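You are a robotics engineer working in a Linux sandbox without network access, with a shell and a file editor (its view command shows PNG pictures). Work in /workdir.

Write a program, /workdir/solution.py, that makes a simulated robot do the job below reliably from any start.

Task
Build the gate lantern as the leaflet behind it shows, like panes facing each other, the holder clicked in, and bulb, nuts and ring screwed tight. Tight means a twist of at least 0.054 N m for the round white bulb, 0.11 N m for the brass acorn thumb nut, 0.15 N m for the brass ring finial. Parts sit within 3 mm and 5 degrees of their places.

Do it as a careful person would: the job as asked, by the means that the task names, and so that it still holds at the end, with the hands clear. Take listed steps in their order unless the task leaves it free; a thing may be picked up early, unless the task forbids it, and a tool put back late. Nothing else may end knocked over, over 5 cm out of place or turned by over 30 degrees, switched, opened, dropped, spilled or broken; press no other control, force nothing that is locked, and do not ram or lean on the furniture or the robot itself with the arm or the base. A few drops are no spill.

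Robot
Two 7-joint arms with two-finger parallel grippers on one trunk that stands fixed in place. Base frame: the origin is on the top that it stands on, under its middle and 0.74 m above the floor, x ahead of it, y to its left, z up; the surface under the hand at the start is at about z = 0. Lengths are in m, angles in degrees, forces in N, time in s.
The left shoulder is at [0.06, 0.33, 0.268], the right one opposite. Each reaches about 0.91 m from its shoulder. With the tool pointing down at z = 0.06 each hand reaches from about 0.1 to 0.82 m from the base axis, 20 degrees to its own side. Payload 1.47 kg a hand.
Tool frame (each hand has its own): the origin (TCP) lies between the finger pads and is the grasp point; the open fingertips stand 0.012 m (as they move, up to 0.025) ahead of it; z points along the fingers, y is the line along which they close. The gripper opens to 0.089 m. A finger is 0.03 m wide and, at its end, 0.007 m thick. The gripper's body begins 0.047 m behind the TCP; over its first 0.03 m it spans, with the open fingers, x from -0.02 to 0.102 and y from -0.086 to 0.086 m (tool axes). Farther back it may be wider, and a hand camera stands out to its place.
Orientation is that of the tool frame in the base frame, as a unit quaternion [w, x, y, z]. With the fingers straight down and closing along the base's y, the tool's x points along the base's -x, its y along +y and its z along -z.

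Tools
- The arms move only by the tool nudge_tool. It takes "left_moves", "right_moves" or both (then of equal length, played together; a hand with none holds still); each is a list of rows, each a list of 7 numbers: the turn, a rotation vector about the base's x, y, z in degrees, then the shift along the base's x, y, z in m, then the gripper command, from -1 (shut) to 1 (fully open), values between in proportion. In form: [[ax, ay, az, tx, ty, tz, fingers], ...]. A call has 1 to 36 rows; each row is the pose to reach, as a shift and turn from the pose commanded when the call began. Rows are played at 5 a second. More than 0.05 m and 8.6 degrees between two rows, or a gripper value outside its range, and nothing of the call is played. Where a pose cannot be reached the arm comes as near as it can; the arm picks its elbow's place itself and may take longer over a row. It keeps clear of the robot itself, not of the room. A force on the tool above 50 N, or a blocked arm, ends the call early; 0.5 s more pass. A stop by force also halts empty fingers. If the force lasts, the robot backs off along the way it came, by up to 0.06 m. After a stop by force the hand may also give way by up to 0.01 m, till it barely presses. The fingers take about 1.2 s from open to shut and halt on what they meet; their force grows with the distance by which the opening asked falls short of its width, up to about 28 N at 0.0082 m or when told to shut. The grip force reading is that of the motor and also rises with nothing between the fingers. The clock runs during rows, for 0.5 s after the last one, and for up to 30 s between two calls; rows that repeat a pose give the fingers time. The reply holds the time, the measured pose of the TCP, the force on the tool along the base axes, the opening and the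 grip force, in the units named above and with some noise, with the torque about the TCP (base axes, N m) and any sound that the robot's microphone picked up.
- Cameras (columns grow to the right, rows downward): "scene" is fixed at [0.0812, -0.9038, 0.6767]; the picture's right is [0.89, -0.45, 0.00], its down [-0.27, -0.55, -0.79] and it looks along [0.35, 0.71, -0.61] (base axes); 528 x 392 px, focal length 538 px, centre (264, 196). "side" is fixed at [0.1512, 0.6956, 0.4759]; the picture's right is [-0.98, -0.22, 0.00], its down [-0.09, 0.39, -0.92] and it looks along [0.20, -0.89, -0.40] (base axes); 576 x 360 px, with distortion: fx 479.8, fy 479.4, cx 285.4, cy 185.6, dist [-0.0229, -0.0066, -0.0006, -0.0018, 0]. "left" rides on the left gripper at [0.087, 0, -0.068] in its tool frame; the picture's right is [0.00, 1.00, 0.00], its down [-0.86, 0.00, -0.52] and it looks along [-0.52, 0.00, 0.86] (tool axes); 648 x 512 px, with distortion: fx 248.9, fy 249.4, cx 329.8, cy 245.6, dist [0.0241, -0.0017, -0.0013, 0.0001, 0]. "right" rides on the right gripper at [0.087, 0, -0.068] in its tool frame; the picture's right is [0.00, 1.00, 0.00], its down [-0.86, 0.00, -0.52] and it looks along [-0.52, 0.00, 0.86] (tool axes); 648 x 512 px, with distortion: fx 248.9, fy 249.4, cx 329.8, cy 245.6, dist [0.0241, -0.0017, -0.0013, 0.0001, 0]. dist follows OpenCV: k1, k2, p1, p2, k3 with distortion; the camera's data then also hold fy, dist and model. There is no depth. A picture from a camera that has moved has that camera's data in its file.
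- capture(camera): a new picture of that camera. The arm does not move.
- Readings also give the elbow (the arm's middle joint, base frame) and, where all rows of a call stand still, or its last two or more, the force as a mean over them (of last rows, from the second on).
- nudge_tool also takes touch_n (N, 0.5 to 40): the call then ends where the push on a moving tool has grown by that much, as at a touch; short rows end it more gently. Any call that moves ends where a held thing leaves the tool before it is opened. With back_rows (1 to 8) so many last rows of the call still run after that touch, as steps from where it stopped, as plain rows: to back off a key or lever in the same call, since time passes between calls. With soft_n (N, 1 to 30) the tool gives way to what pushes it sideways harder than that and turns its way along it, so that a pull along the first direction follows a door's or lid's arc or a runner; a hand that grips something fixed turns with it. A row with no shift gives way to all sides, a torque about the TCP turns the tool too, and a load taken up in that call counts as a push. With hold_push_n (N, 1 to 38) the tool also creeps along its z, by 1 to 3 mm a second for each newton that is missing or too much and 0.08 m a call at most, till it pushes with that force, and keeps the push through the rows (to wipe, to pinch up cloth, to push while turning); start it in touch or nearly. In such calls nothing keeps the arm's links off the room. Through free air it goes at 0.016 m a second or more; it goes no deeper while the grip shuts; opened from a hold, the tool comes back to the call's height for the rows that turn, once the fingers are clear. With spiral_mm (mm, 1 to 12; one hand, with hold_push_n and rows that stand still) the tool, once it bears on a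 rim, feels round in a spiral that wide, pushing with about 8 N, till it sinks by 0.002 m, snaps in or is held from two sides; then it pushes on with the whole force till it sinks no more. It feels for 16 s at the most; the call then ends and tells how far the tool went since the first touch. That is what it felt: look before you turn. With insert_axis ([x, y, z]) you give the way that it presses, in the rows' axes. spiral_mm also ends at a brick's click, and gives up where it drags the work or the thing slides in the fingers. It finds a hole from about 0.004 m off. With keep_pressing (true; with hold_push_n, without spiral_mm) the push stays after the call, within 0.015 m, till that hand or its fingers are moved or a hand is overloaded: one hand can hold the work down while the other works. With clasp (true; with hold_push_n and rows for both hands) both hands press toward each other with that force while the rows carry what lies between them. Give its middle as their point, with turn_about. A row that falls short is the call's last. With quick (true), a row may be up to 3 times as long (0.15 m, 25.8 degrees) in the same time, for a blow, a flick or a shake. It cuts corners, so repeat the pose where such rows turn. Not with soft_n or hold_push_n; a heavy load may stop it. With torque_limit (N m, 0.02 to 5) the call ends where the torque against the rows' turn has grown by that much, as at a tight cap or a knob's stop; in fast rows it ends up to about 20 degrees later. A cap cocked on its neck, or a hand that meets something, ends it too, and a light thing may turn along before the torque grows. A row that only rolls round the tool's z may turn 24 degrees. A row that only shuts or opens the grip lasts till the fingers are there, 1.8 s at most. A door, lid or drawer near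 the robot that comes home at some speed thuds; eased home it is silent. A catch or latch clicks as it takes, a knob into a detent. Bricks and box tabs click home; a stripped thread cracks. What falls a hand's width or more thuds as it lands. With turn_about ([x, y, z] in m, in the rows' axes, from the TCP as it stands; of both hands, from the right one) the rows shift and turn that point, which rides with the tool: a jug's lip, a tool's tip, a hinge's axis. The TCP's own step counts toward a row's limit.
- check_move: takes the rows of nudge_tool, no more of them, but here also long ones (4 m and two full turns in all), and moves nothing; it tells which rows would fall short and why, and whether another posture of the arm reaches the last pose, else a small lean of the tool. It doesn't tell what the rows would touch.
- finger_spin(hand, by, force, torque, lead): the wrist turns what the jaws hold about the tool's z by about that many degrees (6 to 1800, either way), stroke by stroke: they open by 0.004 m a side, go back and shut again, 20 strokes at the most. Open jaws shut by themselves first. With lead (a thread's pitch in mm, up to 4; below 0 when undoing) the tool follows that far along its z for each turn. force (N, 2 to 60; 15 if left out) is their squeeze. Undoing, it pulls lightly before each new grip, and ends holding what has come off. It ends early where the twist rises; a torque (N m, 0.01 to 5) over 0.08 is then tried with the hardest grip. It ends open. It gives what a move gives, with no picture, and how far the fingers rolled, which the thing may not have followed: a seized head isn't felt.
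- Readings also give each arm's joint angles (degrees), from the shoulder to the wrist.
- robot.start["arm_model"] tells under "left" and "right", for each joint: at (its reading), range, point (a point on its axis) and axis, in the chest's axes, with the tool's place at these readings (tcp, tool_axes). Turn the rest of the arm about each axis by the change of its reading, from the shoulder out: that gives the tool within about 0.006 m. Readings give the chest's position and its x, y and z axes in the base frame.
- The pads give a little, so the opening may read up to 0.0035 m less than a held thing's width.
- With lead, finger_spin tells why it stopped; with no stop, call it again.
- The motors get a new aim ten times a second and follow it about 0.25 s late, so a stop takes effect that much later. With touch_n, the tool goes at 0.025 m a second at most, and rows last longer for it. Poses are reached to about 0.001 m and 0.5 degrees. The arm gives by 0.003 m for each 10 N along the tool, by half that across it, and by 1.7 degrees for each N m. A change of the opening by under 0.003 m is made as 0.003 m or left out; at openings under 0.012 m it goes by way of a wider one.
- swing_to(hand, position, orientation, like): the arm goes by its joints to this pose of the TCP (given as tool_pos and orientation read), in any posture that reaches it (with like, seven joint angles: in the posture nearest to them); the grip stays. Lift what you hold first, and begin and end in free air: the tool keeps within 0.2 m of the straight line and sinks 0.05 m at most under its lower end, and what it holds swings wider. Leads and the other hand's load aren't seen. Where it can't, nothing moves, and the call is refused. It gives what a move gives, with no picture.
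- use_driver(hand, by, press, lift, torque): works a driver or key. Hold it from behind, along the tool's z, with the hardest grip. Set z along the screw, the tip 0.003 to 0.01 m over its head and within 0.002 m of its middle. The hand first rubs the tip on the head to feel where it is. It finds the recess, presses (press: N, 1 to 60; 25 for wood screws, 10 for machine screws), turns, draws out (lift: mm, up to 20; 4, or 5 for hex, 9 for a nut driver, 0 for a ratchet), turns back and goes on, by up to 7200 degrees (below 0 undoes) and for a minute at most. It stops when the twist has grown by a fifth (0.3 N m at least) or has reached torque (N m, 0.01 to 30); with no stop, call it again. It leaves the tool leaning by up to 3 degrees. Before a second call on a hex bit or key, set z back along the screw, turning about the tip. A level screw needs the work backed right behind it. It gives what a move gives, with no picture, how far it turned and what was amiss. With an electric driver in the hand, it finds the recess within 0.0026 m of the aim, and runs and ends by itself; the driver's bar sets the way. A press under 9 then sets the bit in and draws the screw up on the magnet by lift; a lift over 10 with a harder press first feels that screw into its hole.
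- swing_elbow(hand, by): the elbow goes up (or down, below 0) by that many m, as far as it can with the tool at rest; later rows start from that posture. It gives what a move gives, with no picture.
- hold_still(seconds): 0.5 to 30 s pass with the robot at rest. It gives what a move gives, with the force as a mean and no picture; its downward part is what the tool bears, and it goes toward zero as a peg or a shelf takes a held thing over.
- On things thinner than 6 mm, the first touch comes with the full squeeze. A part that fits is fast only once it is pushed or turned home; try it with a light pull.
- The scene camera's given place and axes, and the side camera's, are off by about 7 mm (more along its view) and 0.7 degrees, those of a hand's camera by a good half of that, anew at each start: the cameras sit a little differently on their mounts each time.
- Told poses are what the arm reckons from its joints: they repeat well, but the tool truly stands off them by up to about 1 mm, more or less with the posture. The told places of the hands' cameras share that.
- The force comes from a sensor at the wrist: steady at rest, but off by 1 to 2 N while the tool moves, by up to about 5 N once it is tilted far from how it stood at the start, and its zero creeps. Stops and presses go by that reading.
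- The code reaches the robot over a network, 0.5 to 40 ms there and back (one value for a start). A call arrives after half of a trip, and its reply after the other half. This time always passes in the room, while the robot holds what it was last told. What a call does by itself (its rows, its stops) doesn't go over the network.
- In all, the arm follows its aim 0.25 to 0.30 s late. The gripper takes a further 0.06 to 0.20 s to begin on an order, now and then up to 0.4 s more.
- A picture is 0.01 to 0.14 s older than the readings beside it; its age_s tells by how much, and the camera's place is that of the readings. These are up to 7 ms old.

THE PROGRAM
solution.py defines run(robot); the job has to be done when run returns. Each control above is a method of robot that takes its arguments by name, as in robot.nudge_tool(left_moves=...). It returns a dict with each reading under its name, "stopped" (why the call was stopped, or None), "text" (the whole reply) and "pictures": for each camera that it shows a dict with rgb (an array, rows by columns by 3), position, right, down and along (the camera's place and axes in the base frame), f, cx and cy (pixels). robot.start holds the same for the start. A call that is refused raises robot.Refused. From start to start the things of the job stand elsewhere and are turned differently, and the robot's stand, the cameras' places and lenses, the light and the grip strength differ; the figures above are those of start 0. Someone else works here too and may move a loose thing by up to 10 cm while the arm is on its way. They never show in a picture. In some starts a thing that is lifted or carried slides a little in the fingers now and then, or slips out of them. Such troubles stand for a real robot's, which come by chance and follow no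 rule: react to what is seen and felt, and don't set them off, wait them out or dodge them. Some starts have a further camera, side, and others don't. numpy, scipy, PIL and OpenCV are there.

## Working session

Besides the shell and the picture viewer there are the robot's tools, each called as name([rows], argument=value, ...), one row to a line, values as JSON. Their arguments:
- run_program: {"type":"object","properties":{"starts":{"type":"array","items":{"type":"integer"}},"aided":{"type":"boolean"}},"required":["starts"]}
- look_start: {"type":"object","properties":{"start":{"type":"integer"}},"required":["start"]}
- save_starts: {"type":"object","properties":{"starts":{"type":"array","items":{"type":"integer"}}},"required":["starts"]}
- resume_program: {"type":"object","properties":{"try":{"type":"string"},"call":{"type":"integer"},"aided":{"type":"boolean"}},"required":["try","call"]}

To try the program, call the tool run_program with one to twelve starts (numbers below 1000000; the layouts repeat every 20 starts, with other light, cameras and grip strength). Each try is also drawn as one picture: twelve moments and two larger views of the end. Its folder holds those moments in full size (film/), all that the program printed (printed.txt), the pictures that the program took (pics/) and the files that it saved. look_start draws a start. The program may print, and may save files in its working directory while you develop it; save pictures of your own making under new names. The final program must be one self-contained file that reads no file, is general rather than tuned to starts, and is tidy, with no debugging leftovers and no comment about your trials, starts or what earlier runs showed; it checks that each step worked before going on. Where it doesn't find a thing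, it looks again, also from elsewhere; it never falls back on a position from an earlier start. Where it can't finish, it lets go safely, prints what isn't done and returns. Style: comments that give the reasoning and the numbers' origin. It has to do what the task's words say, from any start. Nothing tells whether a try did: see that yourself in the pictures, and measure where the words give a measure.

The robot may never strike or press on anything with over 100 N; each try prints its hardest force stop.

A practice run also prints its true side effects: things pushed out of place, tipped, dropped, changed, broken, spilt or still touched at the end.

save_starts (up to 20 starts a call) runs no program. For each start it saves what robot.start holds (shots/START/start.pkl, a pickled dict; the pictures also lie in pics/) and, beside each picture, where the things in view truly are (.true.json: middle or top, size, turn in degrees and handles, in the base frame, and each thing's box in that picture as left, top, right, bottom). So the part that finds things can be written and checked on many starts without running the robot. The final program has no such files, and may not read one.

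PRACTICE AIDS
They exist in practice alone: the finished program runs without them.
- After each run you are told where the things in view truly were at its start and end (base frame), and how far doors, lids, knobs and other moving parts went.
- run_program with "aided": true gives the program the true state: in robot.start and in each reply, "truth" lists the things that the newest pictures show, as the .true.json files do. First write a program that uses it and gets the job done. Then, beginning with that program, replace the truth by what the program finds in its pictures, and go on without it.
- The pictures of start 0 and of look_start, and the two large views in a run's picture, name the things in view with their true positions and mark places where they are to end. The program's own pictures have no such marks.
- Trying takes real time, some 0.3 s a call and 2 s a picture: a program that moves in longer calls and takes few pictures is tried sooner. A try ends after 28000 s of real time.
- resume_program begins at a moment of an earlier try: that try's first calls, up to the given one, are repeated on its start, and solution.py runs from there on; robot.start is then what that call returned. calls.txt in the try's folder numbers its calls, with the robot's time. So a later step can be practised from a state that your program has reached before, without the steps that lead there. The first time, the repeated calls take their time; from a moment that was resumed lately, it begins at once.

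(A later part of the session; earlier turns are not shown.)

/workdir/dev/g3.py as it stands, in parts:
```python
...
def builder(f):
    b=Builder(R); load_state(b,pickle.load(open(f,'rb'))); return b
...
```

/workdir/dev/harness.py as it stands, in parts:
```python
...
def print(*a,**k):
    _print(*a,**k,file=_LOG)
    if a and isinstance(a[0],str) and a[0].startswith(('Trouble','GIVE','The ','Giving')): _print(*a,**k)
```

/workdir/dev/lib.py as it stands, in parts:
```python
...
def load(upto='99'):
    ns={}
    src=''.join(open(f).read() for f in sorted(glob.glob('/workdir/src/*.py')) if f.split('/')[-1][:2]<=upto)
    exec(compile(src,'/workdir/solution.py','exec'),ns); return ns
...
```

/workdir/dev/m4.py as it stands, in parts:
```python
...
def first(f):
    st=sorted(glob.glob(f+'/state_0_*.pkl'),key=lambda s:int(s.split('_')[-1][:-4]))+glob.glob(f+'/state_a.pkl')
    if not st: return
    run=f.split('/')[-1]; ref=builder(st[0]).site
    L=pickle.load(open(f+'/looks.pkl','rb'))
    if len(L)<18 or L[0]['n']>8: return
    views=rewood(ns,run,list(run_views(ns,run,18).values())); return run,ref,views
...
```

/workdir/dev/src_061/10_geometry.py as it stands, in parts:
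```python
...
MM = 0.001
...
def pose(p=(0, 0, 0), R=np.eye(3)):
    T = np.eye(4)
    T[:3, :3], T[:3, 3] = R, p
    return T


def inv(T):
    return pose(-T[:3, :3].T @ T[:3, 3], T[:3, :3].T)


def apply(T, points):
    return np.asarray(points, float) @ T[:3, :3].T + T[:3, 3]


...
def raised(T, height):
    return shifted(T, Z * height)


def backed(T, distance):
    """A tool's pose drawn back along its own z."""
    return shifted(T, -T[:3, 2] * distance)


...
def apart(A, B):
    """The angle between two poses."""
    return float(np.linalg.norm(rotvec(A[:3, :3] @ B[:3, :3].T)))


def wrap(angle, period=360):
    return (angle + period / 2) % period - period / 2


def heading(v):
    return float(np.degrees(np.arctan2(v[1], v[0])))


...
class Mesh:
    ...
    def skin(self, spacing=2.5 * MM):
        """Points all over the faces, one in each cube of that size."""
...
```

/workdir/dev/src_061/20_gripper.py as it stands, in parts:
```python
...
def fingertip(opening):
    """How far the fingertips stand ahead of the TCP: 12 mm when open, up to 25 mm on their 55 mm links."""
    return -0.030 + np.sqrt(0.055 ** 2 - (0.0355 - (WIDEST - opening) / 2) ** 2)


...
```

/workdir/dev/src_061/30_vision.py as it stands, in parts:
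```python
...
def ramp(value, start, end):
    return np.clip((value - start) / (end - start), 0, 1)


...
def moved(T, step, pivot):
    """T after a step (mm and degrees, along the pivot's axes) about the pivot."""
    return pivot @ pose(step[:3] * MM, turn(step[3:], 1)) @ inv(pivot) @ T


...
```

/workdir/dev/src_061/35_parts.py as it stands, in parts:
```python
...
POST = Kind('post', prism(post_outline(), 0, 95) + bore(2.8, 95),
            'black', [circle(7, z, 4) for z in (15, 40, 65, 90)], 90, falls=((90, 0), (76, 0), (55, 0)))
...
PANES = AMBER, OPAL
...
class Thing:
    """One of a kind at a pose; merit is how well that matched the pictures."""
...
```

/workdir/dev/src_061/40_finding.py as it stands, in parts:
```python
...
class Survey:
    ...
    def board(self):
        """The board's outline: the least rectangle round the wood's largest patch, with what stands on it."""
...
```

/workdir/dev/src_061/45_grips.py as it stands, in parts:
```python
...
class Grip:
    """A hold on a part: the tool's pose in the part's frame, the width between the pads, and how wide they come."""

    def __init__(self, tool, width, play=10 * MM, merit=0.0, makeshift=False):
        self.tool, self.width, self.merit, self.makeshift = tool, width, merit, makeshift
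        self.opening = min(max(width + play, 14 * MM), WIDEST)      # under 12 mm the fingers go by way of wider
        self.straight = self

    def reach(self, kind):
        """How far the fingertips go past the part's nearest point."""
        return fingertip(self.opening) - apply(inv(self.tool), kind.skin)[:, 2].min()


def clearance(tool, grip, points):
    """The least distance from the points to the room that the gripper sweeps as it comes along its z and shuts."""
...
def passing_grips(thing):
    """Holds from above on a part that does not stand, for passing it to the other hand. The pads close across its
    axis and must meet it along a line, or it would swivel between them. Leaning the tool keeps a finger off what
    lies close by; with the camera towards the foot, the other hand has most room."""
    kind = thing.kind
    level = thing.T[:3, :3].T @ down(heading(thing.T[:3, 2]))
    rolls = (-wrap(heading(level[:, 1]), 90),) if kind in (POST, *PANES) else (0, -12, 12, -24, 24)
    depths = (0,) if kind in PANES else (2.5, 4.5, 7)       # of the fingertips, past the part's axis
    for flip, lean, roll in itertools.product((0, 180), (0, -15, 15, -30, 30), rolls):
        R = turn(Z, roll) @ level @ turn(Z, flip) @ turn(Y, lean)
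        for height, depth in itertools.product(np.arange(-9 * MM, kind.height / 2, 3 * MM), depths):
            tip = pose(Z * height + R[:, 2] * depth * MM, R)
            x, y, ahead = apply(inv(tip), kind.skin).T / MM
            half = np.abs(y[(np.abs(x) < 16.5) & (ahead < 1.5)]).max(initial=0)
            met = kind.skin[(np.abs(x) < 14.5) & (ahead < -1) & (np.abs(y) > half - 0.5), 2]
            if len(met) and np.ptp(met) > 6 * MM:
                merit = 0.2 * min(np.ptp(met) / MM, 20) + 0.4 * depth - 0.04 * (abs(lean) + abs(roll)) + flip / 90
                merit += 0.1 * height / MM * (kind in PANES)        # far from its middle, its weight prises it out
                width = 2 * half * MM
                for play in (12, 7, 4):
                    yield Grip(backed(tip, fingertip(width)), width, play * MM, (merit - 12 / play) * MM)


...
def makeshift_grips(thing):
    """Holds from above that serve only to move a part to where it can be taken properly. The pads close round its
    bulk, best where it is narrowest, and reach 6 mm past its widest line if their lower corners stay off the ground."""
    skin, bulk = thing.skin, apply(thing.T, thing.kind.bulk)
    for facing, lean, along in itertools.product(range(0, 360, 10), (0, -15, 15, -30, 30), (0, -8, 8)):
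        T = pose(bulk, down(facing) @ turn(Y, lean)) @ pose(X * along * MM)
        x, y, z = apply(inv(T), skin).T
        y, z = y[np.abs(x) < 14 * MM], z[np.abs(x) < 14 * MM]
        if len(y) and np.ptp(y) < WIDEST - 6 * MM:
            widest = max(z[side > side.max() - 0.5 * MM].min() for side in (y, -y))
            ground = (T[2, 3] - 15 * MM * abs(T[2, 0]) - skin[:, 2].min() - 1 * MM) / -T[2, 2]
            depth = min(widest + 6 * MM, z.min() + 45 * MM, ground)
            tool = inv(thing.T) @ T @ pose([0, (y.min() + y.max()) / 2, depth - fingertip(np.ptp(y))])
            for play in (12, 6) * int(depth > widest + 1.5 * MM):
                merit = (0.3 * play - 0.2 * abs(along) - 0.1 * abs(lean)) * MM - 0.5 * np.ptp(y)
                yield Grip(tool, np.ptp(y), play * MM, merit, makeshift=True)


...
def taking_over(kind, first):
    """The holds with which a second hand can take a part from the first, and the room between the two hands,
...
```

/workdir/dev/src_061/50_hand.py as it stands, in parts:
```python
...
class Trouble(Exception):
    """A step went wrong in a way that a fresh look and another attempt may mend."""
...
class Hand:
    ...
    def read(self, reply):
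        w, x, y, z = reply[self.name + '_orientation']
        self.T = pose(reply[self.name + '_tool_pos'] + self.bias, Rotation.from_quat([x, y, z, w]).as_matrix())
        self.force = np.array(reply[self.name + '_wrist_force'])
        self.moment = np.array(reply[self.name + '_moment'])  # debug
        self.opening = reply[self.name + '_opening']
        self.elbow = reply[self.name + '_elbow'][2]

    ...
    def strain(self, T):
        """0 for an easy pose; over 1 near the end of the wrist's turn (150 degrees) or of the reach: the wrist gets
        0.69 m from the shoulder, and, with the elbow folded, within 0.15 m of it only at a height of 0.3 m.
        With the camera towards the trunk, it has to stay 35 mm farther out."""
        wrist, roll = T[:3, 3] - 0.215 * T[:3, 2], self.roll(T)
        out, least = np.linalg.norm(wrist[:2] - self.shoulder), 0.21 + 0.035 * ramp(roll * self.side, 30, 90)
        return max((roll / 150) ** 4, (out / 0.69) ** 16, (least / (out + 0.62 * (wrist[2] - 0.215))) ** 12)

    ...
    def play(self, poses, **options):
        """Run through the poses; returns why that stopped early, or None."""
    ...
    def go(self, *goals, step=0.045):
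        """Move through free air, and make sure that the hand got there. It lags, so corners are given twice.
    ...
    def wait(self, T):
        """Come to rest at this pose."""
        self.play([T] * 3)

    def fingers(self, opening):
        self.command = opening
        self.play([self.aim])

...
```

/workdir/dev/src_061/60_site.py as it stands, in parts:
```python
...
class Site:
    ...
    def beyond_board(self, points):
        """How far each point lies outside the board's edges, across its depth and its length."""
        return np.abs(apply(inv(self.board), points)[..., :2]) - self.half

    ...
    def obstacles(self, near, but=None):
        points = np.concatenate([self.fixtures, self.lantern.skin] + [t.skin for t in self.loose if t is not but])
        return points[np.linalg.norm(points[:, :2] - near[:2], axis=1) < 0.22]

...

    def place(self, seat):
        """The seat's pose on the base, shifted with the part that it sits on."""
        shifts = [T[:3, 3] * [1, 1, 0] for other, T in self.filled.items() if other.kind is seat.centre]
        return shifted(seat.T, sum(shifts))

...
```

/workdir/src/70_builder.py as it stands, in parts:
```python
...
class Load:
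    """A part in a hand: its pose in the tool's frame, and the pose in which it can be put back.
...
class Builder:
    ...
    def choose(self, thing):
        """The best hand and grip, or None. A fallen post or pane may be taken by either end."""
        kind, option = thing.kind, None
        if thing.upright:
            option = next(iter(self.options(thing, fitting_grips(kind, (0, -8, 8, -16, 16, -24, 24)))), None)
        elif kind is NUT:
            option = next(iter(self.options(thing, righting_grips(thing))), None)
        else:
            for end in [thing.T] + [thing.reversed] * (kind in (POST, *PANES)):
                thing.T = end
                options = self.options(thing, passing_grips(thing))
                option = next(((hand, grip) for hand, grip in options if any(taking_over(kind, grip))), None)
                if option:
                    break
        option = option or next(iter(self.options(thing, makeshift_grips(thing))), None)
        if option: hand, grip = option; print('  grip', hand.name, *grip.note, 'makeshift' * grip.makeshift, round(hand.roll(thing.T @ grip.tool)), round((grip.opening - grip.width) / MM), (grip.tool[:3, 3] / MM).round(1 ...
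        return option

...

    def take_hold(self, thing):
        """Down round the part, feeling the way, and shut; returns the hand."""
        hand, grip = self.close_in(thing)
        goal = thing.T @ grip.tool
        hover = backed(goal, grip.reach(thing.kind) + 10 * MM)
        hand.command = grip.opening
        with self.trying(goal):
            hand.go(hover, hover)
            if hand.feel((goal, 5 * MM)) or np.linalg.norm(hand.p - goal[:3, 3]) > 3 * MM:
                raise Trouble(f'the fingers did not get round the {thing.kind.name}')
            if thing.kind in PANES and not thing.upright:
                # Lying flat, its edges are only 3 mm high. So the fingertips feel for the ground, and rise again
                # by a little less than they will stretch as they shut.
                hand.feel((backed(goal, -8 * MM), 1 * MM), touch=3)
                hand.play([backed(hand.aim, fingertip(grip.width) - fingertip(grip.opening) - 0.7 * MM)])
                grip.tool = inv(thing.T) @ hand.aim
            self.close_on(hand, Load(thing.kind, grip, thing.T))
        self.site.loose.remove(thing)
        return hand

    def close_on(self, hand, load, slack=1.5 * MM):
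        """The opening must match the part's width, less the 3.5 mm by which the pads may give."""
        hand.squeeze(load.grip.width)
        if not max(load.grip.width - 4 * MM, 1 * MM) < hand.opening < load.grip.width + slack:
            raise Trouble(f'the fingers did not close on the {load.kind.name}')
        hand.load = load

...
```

```bash
cd /workdir; ls runs/050_start104/*.pkl | tr '\n' ' '; grep "^Trouble" runs/050_start104/log.txt; cat dev/r4.py; cd dev && python - <<'EOF'
def sub(p,a,b):
    s=open('/workdir/src/'+p).read(); assert s.count(a)==1,(p,a,s.count(a)); open('/workdir/src/'+p,'w').write(s.replace(a,b))
sub('45_grips.py',"depths = (0,) if kind in PANES else (2.5, 4.5, 7)       # of","depths = (0, 7) if kind in PANES else (2.5, 4.5, 7)     # of")
sub('45_grips.py',"""                    yield Grip(backed(tip, fingertip(width)), width, play * MM, (merit - 12 / play) * MM)
""","""                    yield Grip(backed(tip, fingertip(width)), width, play * MM, (merit - 12 / play) * MM, not depth)
""")
sub('45_grips.py','''    """A hold on a part: the tool's pose in the part's frame, the width between the pads, and how wide they come."""

    def __init__(self, tool, width, play=10 * MM, merit=0.0, makeshift=False):
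        self.tool, self.width, self.merit, self.makeshift = tool, width, merit, makeshift
''','''    """A hold on a part: the tool's pose in the part's frame, the width between the pads, and how wide they come.
    A shallow one has only the very fingertips on the edges of a flat pane."""

    def __init__(self, tool, width, play=10 * MM, merit=0.0, shallow=False, makeshift=False):
        self.tool, self.width, self.merit, self.shallow, self.makeshift = tool, width, merit, shallow, makeshift
''')
sub('60_site.py','''    def place(self, seat):
''','''    def ways_to_edge(self, pane):
        """Rows of poses that slide a pane, flat on the board, till one end juts over the front edge; short ones first.
        Its middle stays 8 mm inside, so that it does not tip. It turns all along, or early, or late."""
        x, y, z = apply(inv(self.board), pane.middle)
        if z > 5 * MM or abs(pane.T[2, 0]) < 0.997 or self.beyond_board(pane.middle).max() > 0:
            return
        points = self.obstacles(pane.middle - self.board[:3, 0] * (x + self.half[0]) / 2, but=pane)
        walls = cKDTree(points[cKDTree(pane.skin).query(points)[0] > 4 * MM])       # what it touches now, it leaves
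        ways = []
        for aside, facing in itertools.product(np.arange(-120, 121, 10) * MM, (0, 180, -15, 15, 165, 195)):
            shift = self.board[:3, :3] @ [8 * MM - self.half[0] - x, aside, 0] / MM
            yaw = wrap(heading(self.board[:3, 0]) + facing - heading(pane.T[:3, 2]))
            if abs(y + aside) < self.half[1] - 0.05:
                ways.append((np.linalg.norm(shift) + 0.3 * abs(yaw) + 20 * (facing % 180 > 0), shift, yaw))
        for _, shift, yaw in sorted(ways, key=lambda way: way[0]):
            steps = np.linspace(0, 1, int(max(np.linalg.norm(shift) / 6, abs(yaw) / 3)) + 2)[1:]
            for turns in (steps, ramp(steps, 0, 0.4), ramp(steps, 0.6, 1)):
                poses = [moved(pane.T, np.r_[s * shift, 0, 0, t * yaw], pose(pane.middle)) for s, t in zip(steps, turns)]
                if all(walls.query(apply(T, pane.kind.skin[::3]), distance_upper_bound=3 * MM)[0].min() == np.inf
                       for T in poses):
                    yield poses

    def place(self, seat):
''')
sub('70_builder.py','''            for end in [thing.T] + [thing.reversed] * (kind in (POST, *PANES)):
                thing.T = end
                options = self.options(thing, passing_grips(thing))
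                option = next(((hand, grip) for hand, grip in options if any(taking_over(kind, grip))), None)
''','''            ends = [thing.T] + [thing.reversed] * (kind in (POST, *PANES))
            for shallow, thing.T in itertools.product((False, True), ends):
                options = self.options(thing, (grip for grip in passing_grips(thing) if grip.shallow == shallow))
                option = next(((hand, grip) for hand, grip in options if any(taking_over(kind, grip))), None)
''')
sub('70_builder.py','''    def take_hold(self, thing):
        """Down round the part, feeling the way, and shut; returns the hand."""
''','''    def take_hold(self, thing, may_slide=True):
        """Down round the part, feeling the way, and shut; returns the hand."""
''')
sub('70_builder.py','''            if thing.kind in PANES and not thing.upright:
''','''            if grip.shallow:
''')
sub('70_builder.py','''                grip.tool = inv(thing.T) @ hand.aim
''','''                grip.tool = inv(thing.T) @ hand.aim
                if may_slide and self.slide_to_edge(hand, grip, thing):
                    return self.take_hold(thing, may_slide=False)
''')
sub('70_builder.py','''    def close_on(self, hand, load, slack=1.5 * MM):
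''','''    def slide_to_edge(self, hand, grip, pane):
        """A shallow hold seldom lifts a pane, but it steers it. Where the pane juts over the board's edge, the fingers
        can reach past it. Returns whether there was a way."""
        around = self.site.obstacles(pane.middle, but=pane)
        for poses in self.site.ways_to_edge(pane):
            path = [T @ grip.tool for T in poses]
            if all(hand.strain(T) < 1 for T in path) and all(clearance(T, grip, around) > 1 * MM for T in path[1::2]):
                break
        else:
            return False
        print('  slide', len(path), (Thing(pane.kind, poses[-1]).middle / MM).round(), round(apart(poses[-1], pane.T)))
        hand.fingers(grip.width - 3 * MM)       # about 10 N: a hard squeeze would ride up over the edges
        if hand.play(path):
            raise Trouble(f'the {pane.kind.name} does not slide')
        hand.command = grip.opening     # the fingertips draw back as they open
        hand.wait(hand.aim)
        hand.go(raised(hand.aim, 0.03), step=0.01)
        pane.T = poses[-1]
        return True

    def close_on(self, hand, load, slack=1.5 * MM):
''')
EOF
cd /workdir; sed -n 1,30p src/10_geometry.py | tail -8; grep -n -A6 "^def moved" src/*.py; cat dev/lib.py | head -40
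```

```text
runs/050_start104/looks.pkl runs/050_start104/state_0_42.pkl runs/050_start104/state_1_69.pkl runs/050_start104/state_2_85.pkl runs/050_start104/state_3_117.pkl runs/050_start104/state_4_137.pkl runs/050_start104/state_5_153.pkl runs/050_start104/state_6_169.pkl runs/050_start104/state_7_186.pkl runs/050_start104/state_8_203.pkl runs/050_start104/state_8_247.pkl runs/050_start104/state_8_289.pkl runs/050_start104/state_8_335.pkl runs/050_start104/state_8_375.pkl runs/050_start104/state_8_419.pkl runs/050_start104/state_8_465.pkl runs/050_start104/state_8_514.pkl runs/050_start104/state_8_560.pkl Trouble-DROP amber pane tool [0.375 0.1   0.247] foot z 0.164
Trouble: the amber pane slipped out of the fingers.
Trouble: the fingers did not get round the amber pane.
Trouble: the fingers did not get round the amber pane.
Trouble: the amber pane could not be grasped, and had to be dragged.
Trouble: the amber pane is not where it was.
Trouble-DROP amber pane tool [0.305 0.097 0.043] foot z 0.03
Trouble: the amber pane slipped out of the fingers.
Trouble-DROP amber pane tool [0.309 0.099 0.043] foot z 0.03
Trouble: the amber pane slipped out of the fingers.
Trouble-DROP amber pane tool [0.313 0.093 0.208] foot z 0.194
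Trouble: the amber pane slipped out of the fingers.
Trouble: the amber pane could not be grasped, and had to be dragged.
def run(robot):
    robot,b=begin(robot); instrument(b,robot)
    try:
        b.look_again()
        for seat in [s for s in SEATS if s not in b.site.filled][:2]: b.persist(b.fit_part,seat)
        print('The steps are done.')
    except Trouble as t: print('GIVE UP',t)
X, Y, Z = np.eye(3)


# ---------------------------------------------------------------- poses

def turn(axis, degrees):
    return Rotation.from_rotvec(np.asarray(axis, float) * degrees, degrees=True).as_matrix()

src/30_vision.py:165:def moved(T, step, pivot):
src/30_vision.py-166-    """T after a step (mm and degrees, along the pivot's axes) about the pivot."""
src/30_vision.py-167-    return pivot @ pose(step[:3] * MM, turn(step[3:], 1)) @ inv(pivot) @ T
src/30_vision.py-168-
src/30_vision.py-169-
src/30_vision.py-170-def fit(mesh, T, views, pivot, spread, blockers=(), held_in=None, reaches=(4, 3, 2, 1.5, 1.5)):
src/30_vision.py-171-    """The pose near T at which the mesh's lines lie on the pictures' edges.
import glob,pickle,json
import numpy as np, cv2
def load(upto='99'):
    ns={}
    src=''.join(open(f).read() for f in sorted(glob.glob('/workdir/src/*.py')) if f.split('/')[-1][:2]<=upto)
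    exec(compile(src,'/workdir/solution.py','exec'),ns); return ns
def overlay(view,items,scale=4,crop=None,pad=12,size=None):
    """items: list of meshes (world)"""
    pts=[]
    for m in items:
        P=view.outline(m,[o for o in items if o is not m],spacing=1.5)[0]
        pts.append(view.project(P))
    allp=np.concatenate(pts)
    h,w=view.smooth.shape[:2]
    if crop is None:
        if len(allp)==0: crop=(0,0,w,h)
        else: crop=(max(0,int(allp[:,0].min())-pad),max(0,int(allp[:,1].min())-pad),min(w,int(allp[:,0].max())+pad),min(h,int(allp[:,1].max())+pad))
    x0,y0,x1,y1=crop
    if size: scale=size/max(x1-x0,y1-y0)
    im=np.clip(255*(view.smooth[y0:y1,x0:x1,::-1]/255)**0.75,0,255).astype(np.uint8)
    im=cv2.resize(im,None,fx=scale,fy=scale,interpolation=cv2.INTER_CUBIC)
    for uv in allp:
        u,v=(uv-[x0,y0]+0.5)*scale-0.5
        cv2.circle(im,(int(round(u*16)),int(round(v*16))),12,(0,0,255) ,-1,cv2.LINE_AA,4)
    if size:
        out=np.zeros((size,size,3),np.uint8); out[:im.shape[0],:im.shape[1]]=im[:size,:size]; im=out
    return im
def grid(ims,cols):
    h=max(i.shape[0] for i in ims); w=max(i.shape[1] for i in ims)
    rows=(len(ims)+cols-1)//cols
    out=np.zeros((rows*h,cols*w,3),np.uint8)
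    for k,i in enumerate(ims): out[k//cols*h:k//cols*h+i.shape[0],k%cols*w:k%cols*w+i.shape[1]]=i
    return out
def run_views(ns,run,most=None,only=None):
    """call number -> View for a run folder"""
    import os
    L=pickle.load(open(f'/workdir/runs/{run}/looks.pkl','rb'))
    fs=sorted((f for f in glob.glob(f'/workdir/runs/{run}/pics/*.json') if not os.path.basename(f).startswith('000') and 'true' not in f and ('left' in f or 'right' in f)),key=lambda f:int(os.path.basename(f).split('_')[0]))
    fs=fs[-len(L):] if len(fs)>len(L) else fs
    out={}; final={l['hand']:l for l in L}
```

```bash
cd /workdir/dev && python - <<'EOF'
def sub(p,a,b):
    s=open('/workdir/src/'+p).read(); assert s.count(a)==1,(p,a,s.count(a)); open('/workdir/src/'+p,'w').write(s.replace(a,b))
sub('45_grips.py',"yield Grip(tool, np.ptp(y), play * MM, merit, makeshift=True)","yield Grip(tool, np.ptp(y), play * MM, merit, thing.kind in PANES and not thing.upright, makeshift=True)")
sub('70_builder.py','''                if may_slide and self.slide_to_edge(hand, grip, thing):
                    return self.take_hold(thing, may_slide=False)
            self.close_on(hand, Load(thing.kind, grip, thing.T))
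        self.site.loose.remove(thing)
        return hand
''','''            if not (grip.shallow and may_slide and self.slide_to_edge(hand, grip, thing)):
                self.close_on(hand, Load(thing.kind, grip, thing.T))
                self.site.loose.remove(thing)
                return hand
        self.misses = []
        return self.take_hold(thing, may_slide=False)
''')
EOF
cat > g9.py <<'EOF'
from g3 import *
f=sys.argv[1]; b=builder(f); print(f[-25:], 'board', b.site.board[:3,3].round(3), b.site.half.round(3))
for t in b.site.loose:
    if t.kind in PANES and not t.upright:
        t0=time.time(); print(t.kind.name,(t.middle*1000).round(1),t.T[:3,2].round(2)); o=b.choose(t)
        if not o: print('no grip'); continue
        h,g=o; print(' shallow',g.shallow,round(time.time()-t0,1))
        class FH:
            name='x'; aim=t.T@g.tool; strain=h.strain
            def fingers(s,o): pass
            def play(s,p): pass
            def wait(s,p): pass
            def go(s,*a,**k): pass
        ok=g.shallow and b.slide_to_edge(FH(),g,t); print(' slid',ok,round(time.time()-t0,1))
        if ok: h,g=b.choose(t); print(' then shallow',g.shallow,round(time.time()-t0,1))
EOF
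for n in 247 289 335 375 419 465 514 560; do (PYTHONPATH=.:$PYTHONPATH timeout 100 python g9.py /workdir/runs/050_start104/state_8_$n.pkl > /tmp/g9_$n.txt 2>&1 &) ; done; sleep 25; cat /tmp/g9_*.txt; nproc
```

```text
_start104/state_8_247.pkl board [ 0.37  -0.054  0.012] [0.159 0.36 ]
amber pane [345.3 113.2  13. ] [0.96 0.29 0.01]
  grip left 6.0 1.2 0.01  51 10 [15.7  0.  14.8] [-0.  0. -1.] [-0.01  0.   -1.  ]
 shallow True 8.4
 slid False 12.6
_start104/state_8_289.pkl board [ 0.37  -0.054  0.012] [0.159 0.36 ]
amber pane [345.6 113.6  13.2] [-0.96 -0.29 -0.02]
  grip left 6.0 1.4 0.01  50 10 [15.7 -0.  14.7] [-0.    0.01 -1.  ] [-0.02  0.   -1.  ]
 shallow True 6.4
 slid False 11.9
_start104/state_8_335.pkl board [ 0.37  -0.054  0.012] [0.159 0.36 ]
amber pane [345.7 113.6  12.8] [-0.96 -0.29 -0.01]
  grip left 6.0 0.9 0.01  51 10 [15.7 -0.  14.8] [-0.  0. -1.] [-0.01 -0.   -1.  ]
 shallow True 6.4
 slid False 11.8
_start104/state_8_375.pkl board [ 0.37  -0.054  0.012] [0.159 0.36 ]
amber pane [290.4  71.7  15.3] [0.95 0.31 0.02]
  grip left 6.0 2.2 0.25  -106 10 [-15.7  -0.   -2.6] [-0.  0. -1.] [-0.02 -0.   -1.  ]
 shallow True 6.3
  slide 13 [218.  71.  15.] 18
 slid True 6.5
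  grip left 6.0 3.0 0.36  -116 10 [-8.7 -0.  15.2] [-0.  0. -1.] [-0.02 -0.   -1.  ]
 then shallow False 10.3
_start104/state_8_419.pkl board [ 0.37  -0.054  0.012] [0.159 0.36 ]
amber pane [307.9  97.   14. ] [ 0.95  0.31 -0.01]
  grip left 6.0 1.9 0.39  -118 10 [-15.7  -0.   41.9] [-0.  0. -1.] [ 0.01 -0.   -1.  ]
 shallow True 6.2
  slide 15 [218.  97.  14.] 18
 slid True 6.5
  grip left 6.0 3.0 0.39  -119 10 [-8.7 -0.  14.9] [-0.  0. -1.] [ 0.01 -0.   -1.  ]
 then shallow False 10.2
_start104/state_8_465.pkl board [ 0.37  -0.054  0.012] [0.159 0.36 ]
amber pane [307.9  99.4  15.1] [-0.95 -0.32 -0.  ]
  grip left 6.0 2.8 0.03  61 10 [-15.7   0.   42. ] [-0.  0. -1.] [ 0. -0. -1.]
 shallow True 5.9
  slide 16 [218.  89.  15.] 18
 slid True 6.2
  grip left 6.0 3.0 0.38  -118 10 [ 8.7  0.  15. ] [-0.    0.01 -1.  ] [ 0.  0. -1.]
 then shallow False 11.3
_start104/state_8_514.pkl board [ 0.37  -0.054  0.012] [0.159 0.36 ]
amber pane [308.6  98.7  14.4] [-0.95 -0.31  0.  ]
  grip left 6.0 2.4 0.03  61 10 [-15.7  -0.   42. ] [ 0. -0. -1.] [-0.  0. -1.]
 shallow True 6.1
  slide 16 [218.  88.  14.] 18
 slid True 6.5
  grip left 6.0 3.0 0.38  -118 10 [ 8.7 -0.  15. ] [ 0. -0. -1.] [-0. -0. -1.]
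 then shallow False 11.6
_start104/state_8_560.pkl board [ 0.37  -0.054  0.012] [0.159 0.36 ]
amber pane [323.   74.1  14.8] [ 0.95  0.31 -0.  ]
no grip
2
```

```bash
cd /workdir; ls dev | head -100; wc -l src/*; diff -r dev/src_061 src; cat dev/r4.py; cat dev/build.py
```

```text
ba.py
base.py
build.py
c1.py
c10.py
c2.py
c3.py
c4.py
c5.py
c6.py
c7.py
c8.py
c9.py
cal0.pkl
cal1.pkl
d1.py
dims.py
e1.py
e2.py
e3.py
e4.py
e5.py
e6.py
e60.py
e61.py
e62.py
e63.py
e64.py
e65.py
e7.py
e70.py
e71.py
e72.py
e73.py
e74.py
ed.py
ex0.pkl
ex1.pkl
f1.py
f2.py
f3.py
f4.py
f5.py
final_051.py
final_061.py
g1.py
g2.py
g3.py
g9.py
harness.py
j1.py
l1.py
lib.py
m1.py
m2.py
m3.py
m4.py
m5.py
m6.py
models.py
mouths.pkl
mouths2.pkl
n1.py
n2.py
n3.py
o1.txt
o2.txt
p1.py
p2.py
q1.py
q2.py
q3.py
q4.py
q5.py
q6.py
q7.py
r1.py
r10.py
r11.py
r12.py
r13.py
r2.py
r3.py
r4.py
r5.py
r6.py
r7.py
r8.py
r9.py
r_survey.py
rings.pkl
s1.py
s2.py
show.py
src_027
src_037
src_042
src_050
src_051
src_061
   162 src/10_geometry.py
    50 src/20_gripper.py
   224 src/30_vision.py
   140 src/35_parts.py
   182 src/40_finding.py
   132 src/45_grips.py
   170 src/50_hand.py
   225 src/60_site.py
   677 src/70_builder.py
  1962 total
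diff -r dev/src_061/45_grips.py src/45_grips.py
18c18,19
<     """A hold on a part: the tool's pose in the part's frame, the width between the pads, and how wide they come."""
---
>     """A hold on a part: the tool's pose in the part's frame, the width between the pads, and how wide they come.
>     A shallow one has only the very fingertips on the edges of a flat pane."""
20,21c21,22
<     def __init__(self, tool, width, play=10 * MM, merit=0.0, makeshift=False):
<         self.tool, self.width, self.merit, self.makeshift = tool, width, merit, makeshift
---
>     def __init__(self, tool, width, play=10 * MM, merit=0.0, shallow=False, makeshift=False):
>         self.tool, self.width, self.merit, self.shallow, self.makeshift = tool, width, merit, shallow, makeshift
67c68
<     depths = (0,) if kind in PANES else (2.5, 4.5, 7)       # of the fingertips, past the part's axis
---
>     depths = (0, 7) if kind in PANES else (2.5, 4.5, 7)     # of the fingertips, past the part's axis
80c81
<                     yield Grip(backed(tip, fingertip(width)), width, play * MM, (merit - 12 / play) * MM)
---
>                     yield Grip(backed(tip, fingertip(width)), width, play * MM, (merit - 12 / play) * MM, not depth)
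107c108
<                 yield Grip(tool, np.ptp(y), play * MM, merit, makeshift=True)
---
>                 yield Grip(tool, np.ptp(y), play * MM, merit, thing.kind in PANES and not thing.upright, makeshift=True)
diff -r dev/src_061/60_site.py src/60_site.py
194a195,216
>     def ways_to_edge(self, pane):
>         """Rows of poses that slide a pane, flat on the board, till one end juts over the front edge; short ones first.
>         Its middle stays 8 mm inside, so that it does not tip. It turns all along, or early, or late."""
>         x, y, z = apply(inv(self.board), pane.middle)
>         if z > 5 * MM or abs(pane.T[2, 0]) < 0.997 or self.beyond_board(pane.middle).max() > 0:
>             return
>         points = self.obstacles(pane.middle - self.board[:3, 0] * (x + self.half[0]) / 2, but=pane)
>         walls = cKDTree(points[cKDTree(pane.skin).query(points)[0] > 4 * MM])       # what it touches now, it leaves
>         ways = []
>         for aside, facing in itertools.product(np.arange(-120, 121, 10) * MM, (0, 180, -15, 15, 165, 195)):
>             shift = self.board[:3, :3] @ [8 * MM - self.half[0] - x, aside, 0] / MM
>             yaw = wrap(heading(self.board[:3, 0]) + facing - heading(pane.T[:3, 2]))
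>             if abs(y + aside) < self.half[1] - 0.05:
>                 ways.append((np.linalg.norm(shift) + 0.3 * abs(yaw) + 20 * (facing % 180 > 0), shift, yaw))
>         for _, shift, yaw in sorted(ways, key=lambda way: way[0]):
>             steps = np.linspace(0, 1, int(max(np.linalg.norm(shift) / 6, abs(yaw) / 3)) + 2)[1:]
>             for turns in (steps, ramp(steps, 0, 0.4), ramp(steps, 0.6, 1)):
>                 poses = [moved(pane.T, np.r_[s * shift, 0, 0, t * yaw], pose(pane.middle)) for s, t in zip(steps, turns)]
>                 if all(walls.query(apply(T, pane.kind.skin[::3]), distance_upper_bound=3 * MM)[0].min() == np.inf
>                        for T in poses):
>                     yield poses
> 
diff -r dev/src_061/70_builder.py src/70_builder.py
182,184c182,184
<             for end in [thing.T] + [thing.reversed] * (kind in (POST, *PANES)):
<                 thing.T = end
<                 options = self.options(thing, passing_grips(thing))
---
>             ends = [thing.T] + [thing.reversed] * (kind in (POST, *PANES))
>             for shallow, thing.T in itertools.product((False, True), ends):
>                 options = self.options(thing, (grip for grip in passing_grips(thing) if grip.shallow == shallow))
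230c230
<     def take_hold(self, thing):
---
>     def take_hold(self, thing, may_slide=True):
240c240
<             if thing.kind in PANES and not thing.upright:
---
>             if grip.shallow:
246,248c246,271
<             self.close_on(hand, Load(thing.kind, grip, thing.T))
<         self.site.loose.remove(thing)
<         return hand
---
>             if not (grip.shallow and may_slide and self.slide_to_edge(hand, grip, thing)):
>                 self.close_on(hand, Load(thing.kind, grip, thing.T))
>                 self.site.loose.remove(thing)
>                 return hand
>         self.misses = []
>         return self.take_hold(thing, may_slide=False)
> 
>     def slide_to_edge(self, hand, grip, pane):
>         """A shallow hold seldom lifts a pane, but it steers it. Where the pane juts over the board's edge, the fingers
>         can reach past it. Returns whether there was a way."""
>         around = self.site.obstacles(pane.middle, but=pane)
>         for poses in self.site.ways_to_edge(pane):
>             path = [T @ grip.tool for T in poses]
>             if all(hand.strain(T) < 1 for T in path) and all(clearance(T, grip, around) > 1 * MM for T in path[1::2]):
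>                 break
>         else:
>             return False
>         print('  slide', len(path), (Thing(pane.kind, poses[-1]).middle / MM).round(), round(apart(poses[-1], pane.T)))
>         hand.fingers(grip.width - 3 * MM)       # about 10 N: a hard squeeze would ride up over the edges
>         if hand.play(path):
>             raise Trouble(f'the {pane.kind.name} does not slide')
>         hand.command = grip.opening     # the fingertips draw back as they open
>         hand.wait(hand.aim)
>         hand.go(raised(hand.aim, 0.03), step=0.01)
>         pane.T = poses[-1]
>         return True
def run(robot):
    robot,b=begin(robot); instrument(b,robot)
    try:
        b.look_again()
        for seat in [s for s in SEATS if s not in b.site.filled][:2]: b.persist(b.fit_part,seat)
        print('The steps are done.')
    except Trouble as t: print('GIVE UP',t)
"""build.py [dev_run.py [state.pkl]]; without arguments the debug lines are left out"""
import glob,sys,base64,zlib,re
src=''.join(open(f).read() for f in sorted(glob.glob('/workdir/src/*.py')))
if len(sys.argv)>1:
    src+='\n\n'+open('/workdir/dev/harness.py').read()
    if len(sys.argv)>2: src+='\nimport base64,zlib\nSTATE=pickle.loads(zlib.decompress(base64.b64decode(%r)))\n'%base64.b64encode(zlib.compress(open(sys.argv[2],'rb').read()))
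    else: src+='\nSTATE=None\n'
    src+=open(sys.argv[1]).read()
else:
    src=''.join(l for l in src.splitlines(True) if not re.search(r"print\('  |print\(hand.name|grip\.note|# debug$",l))
open('/workdir/solution.py','w').write(src)
compile(src,'solution.py','exec')
```

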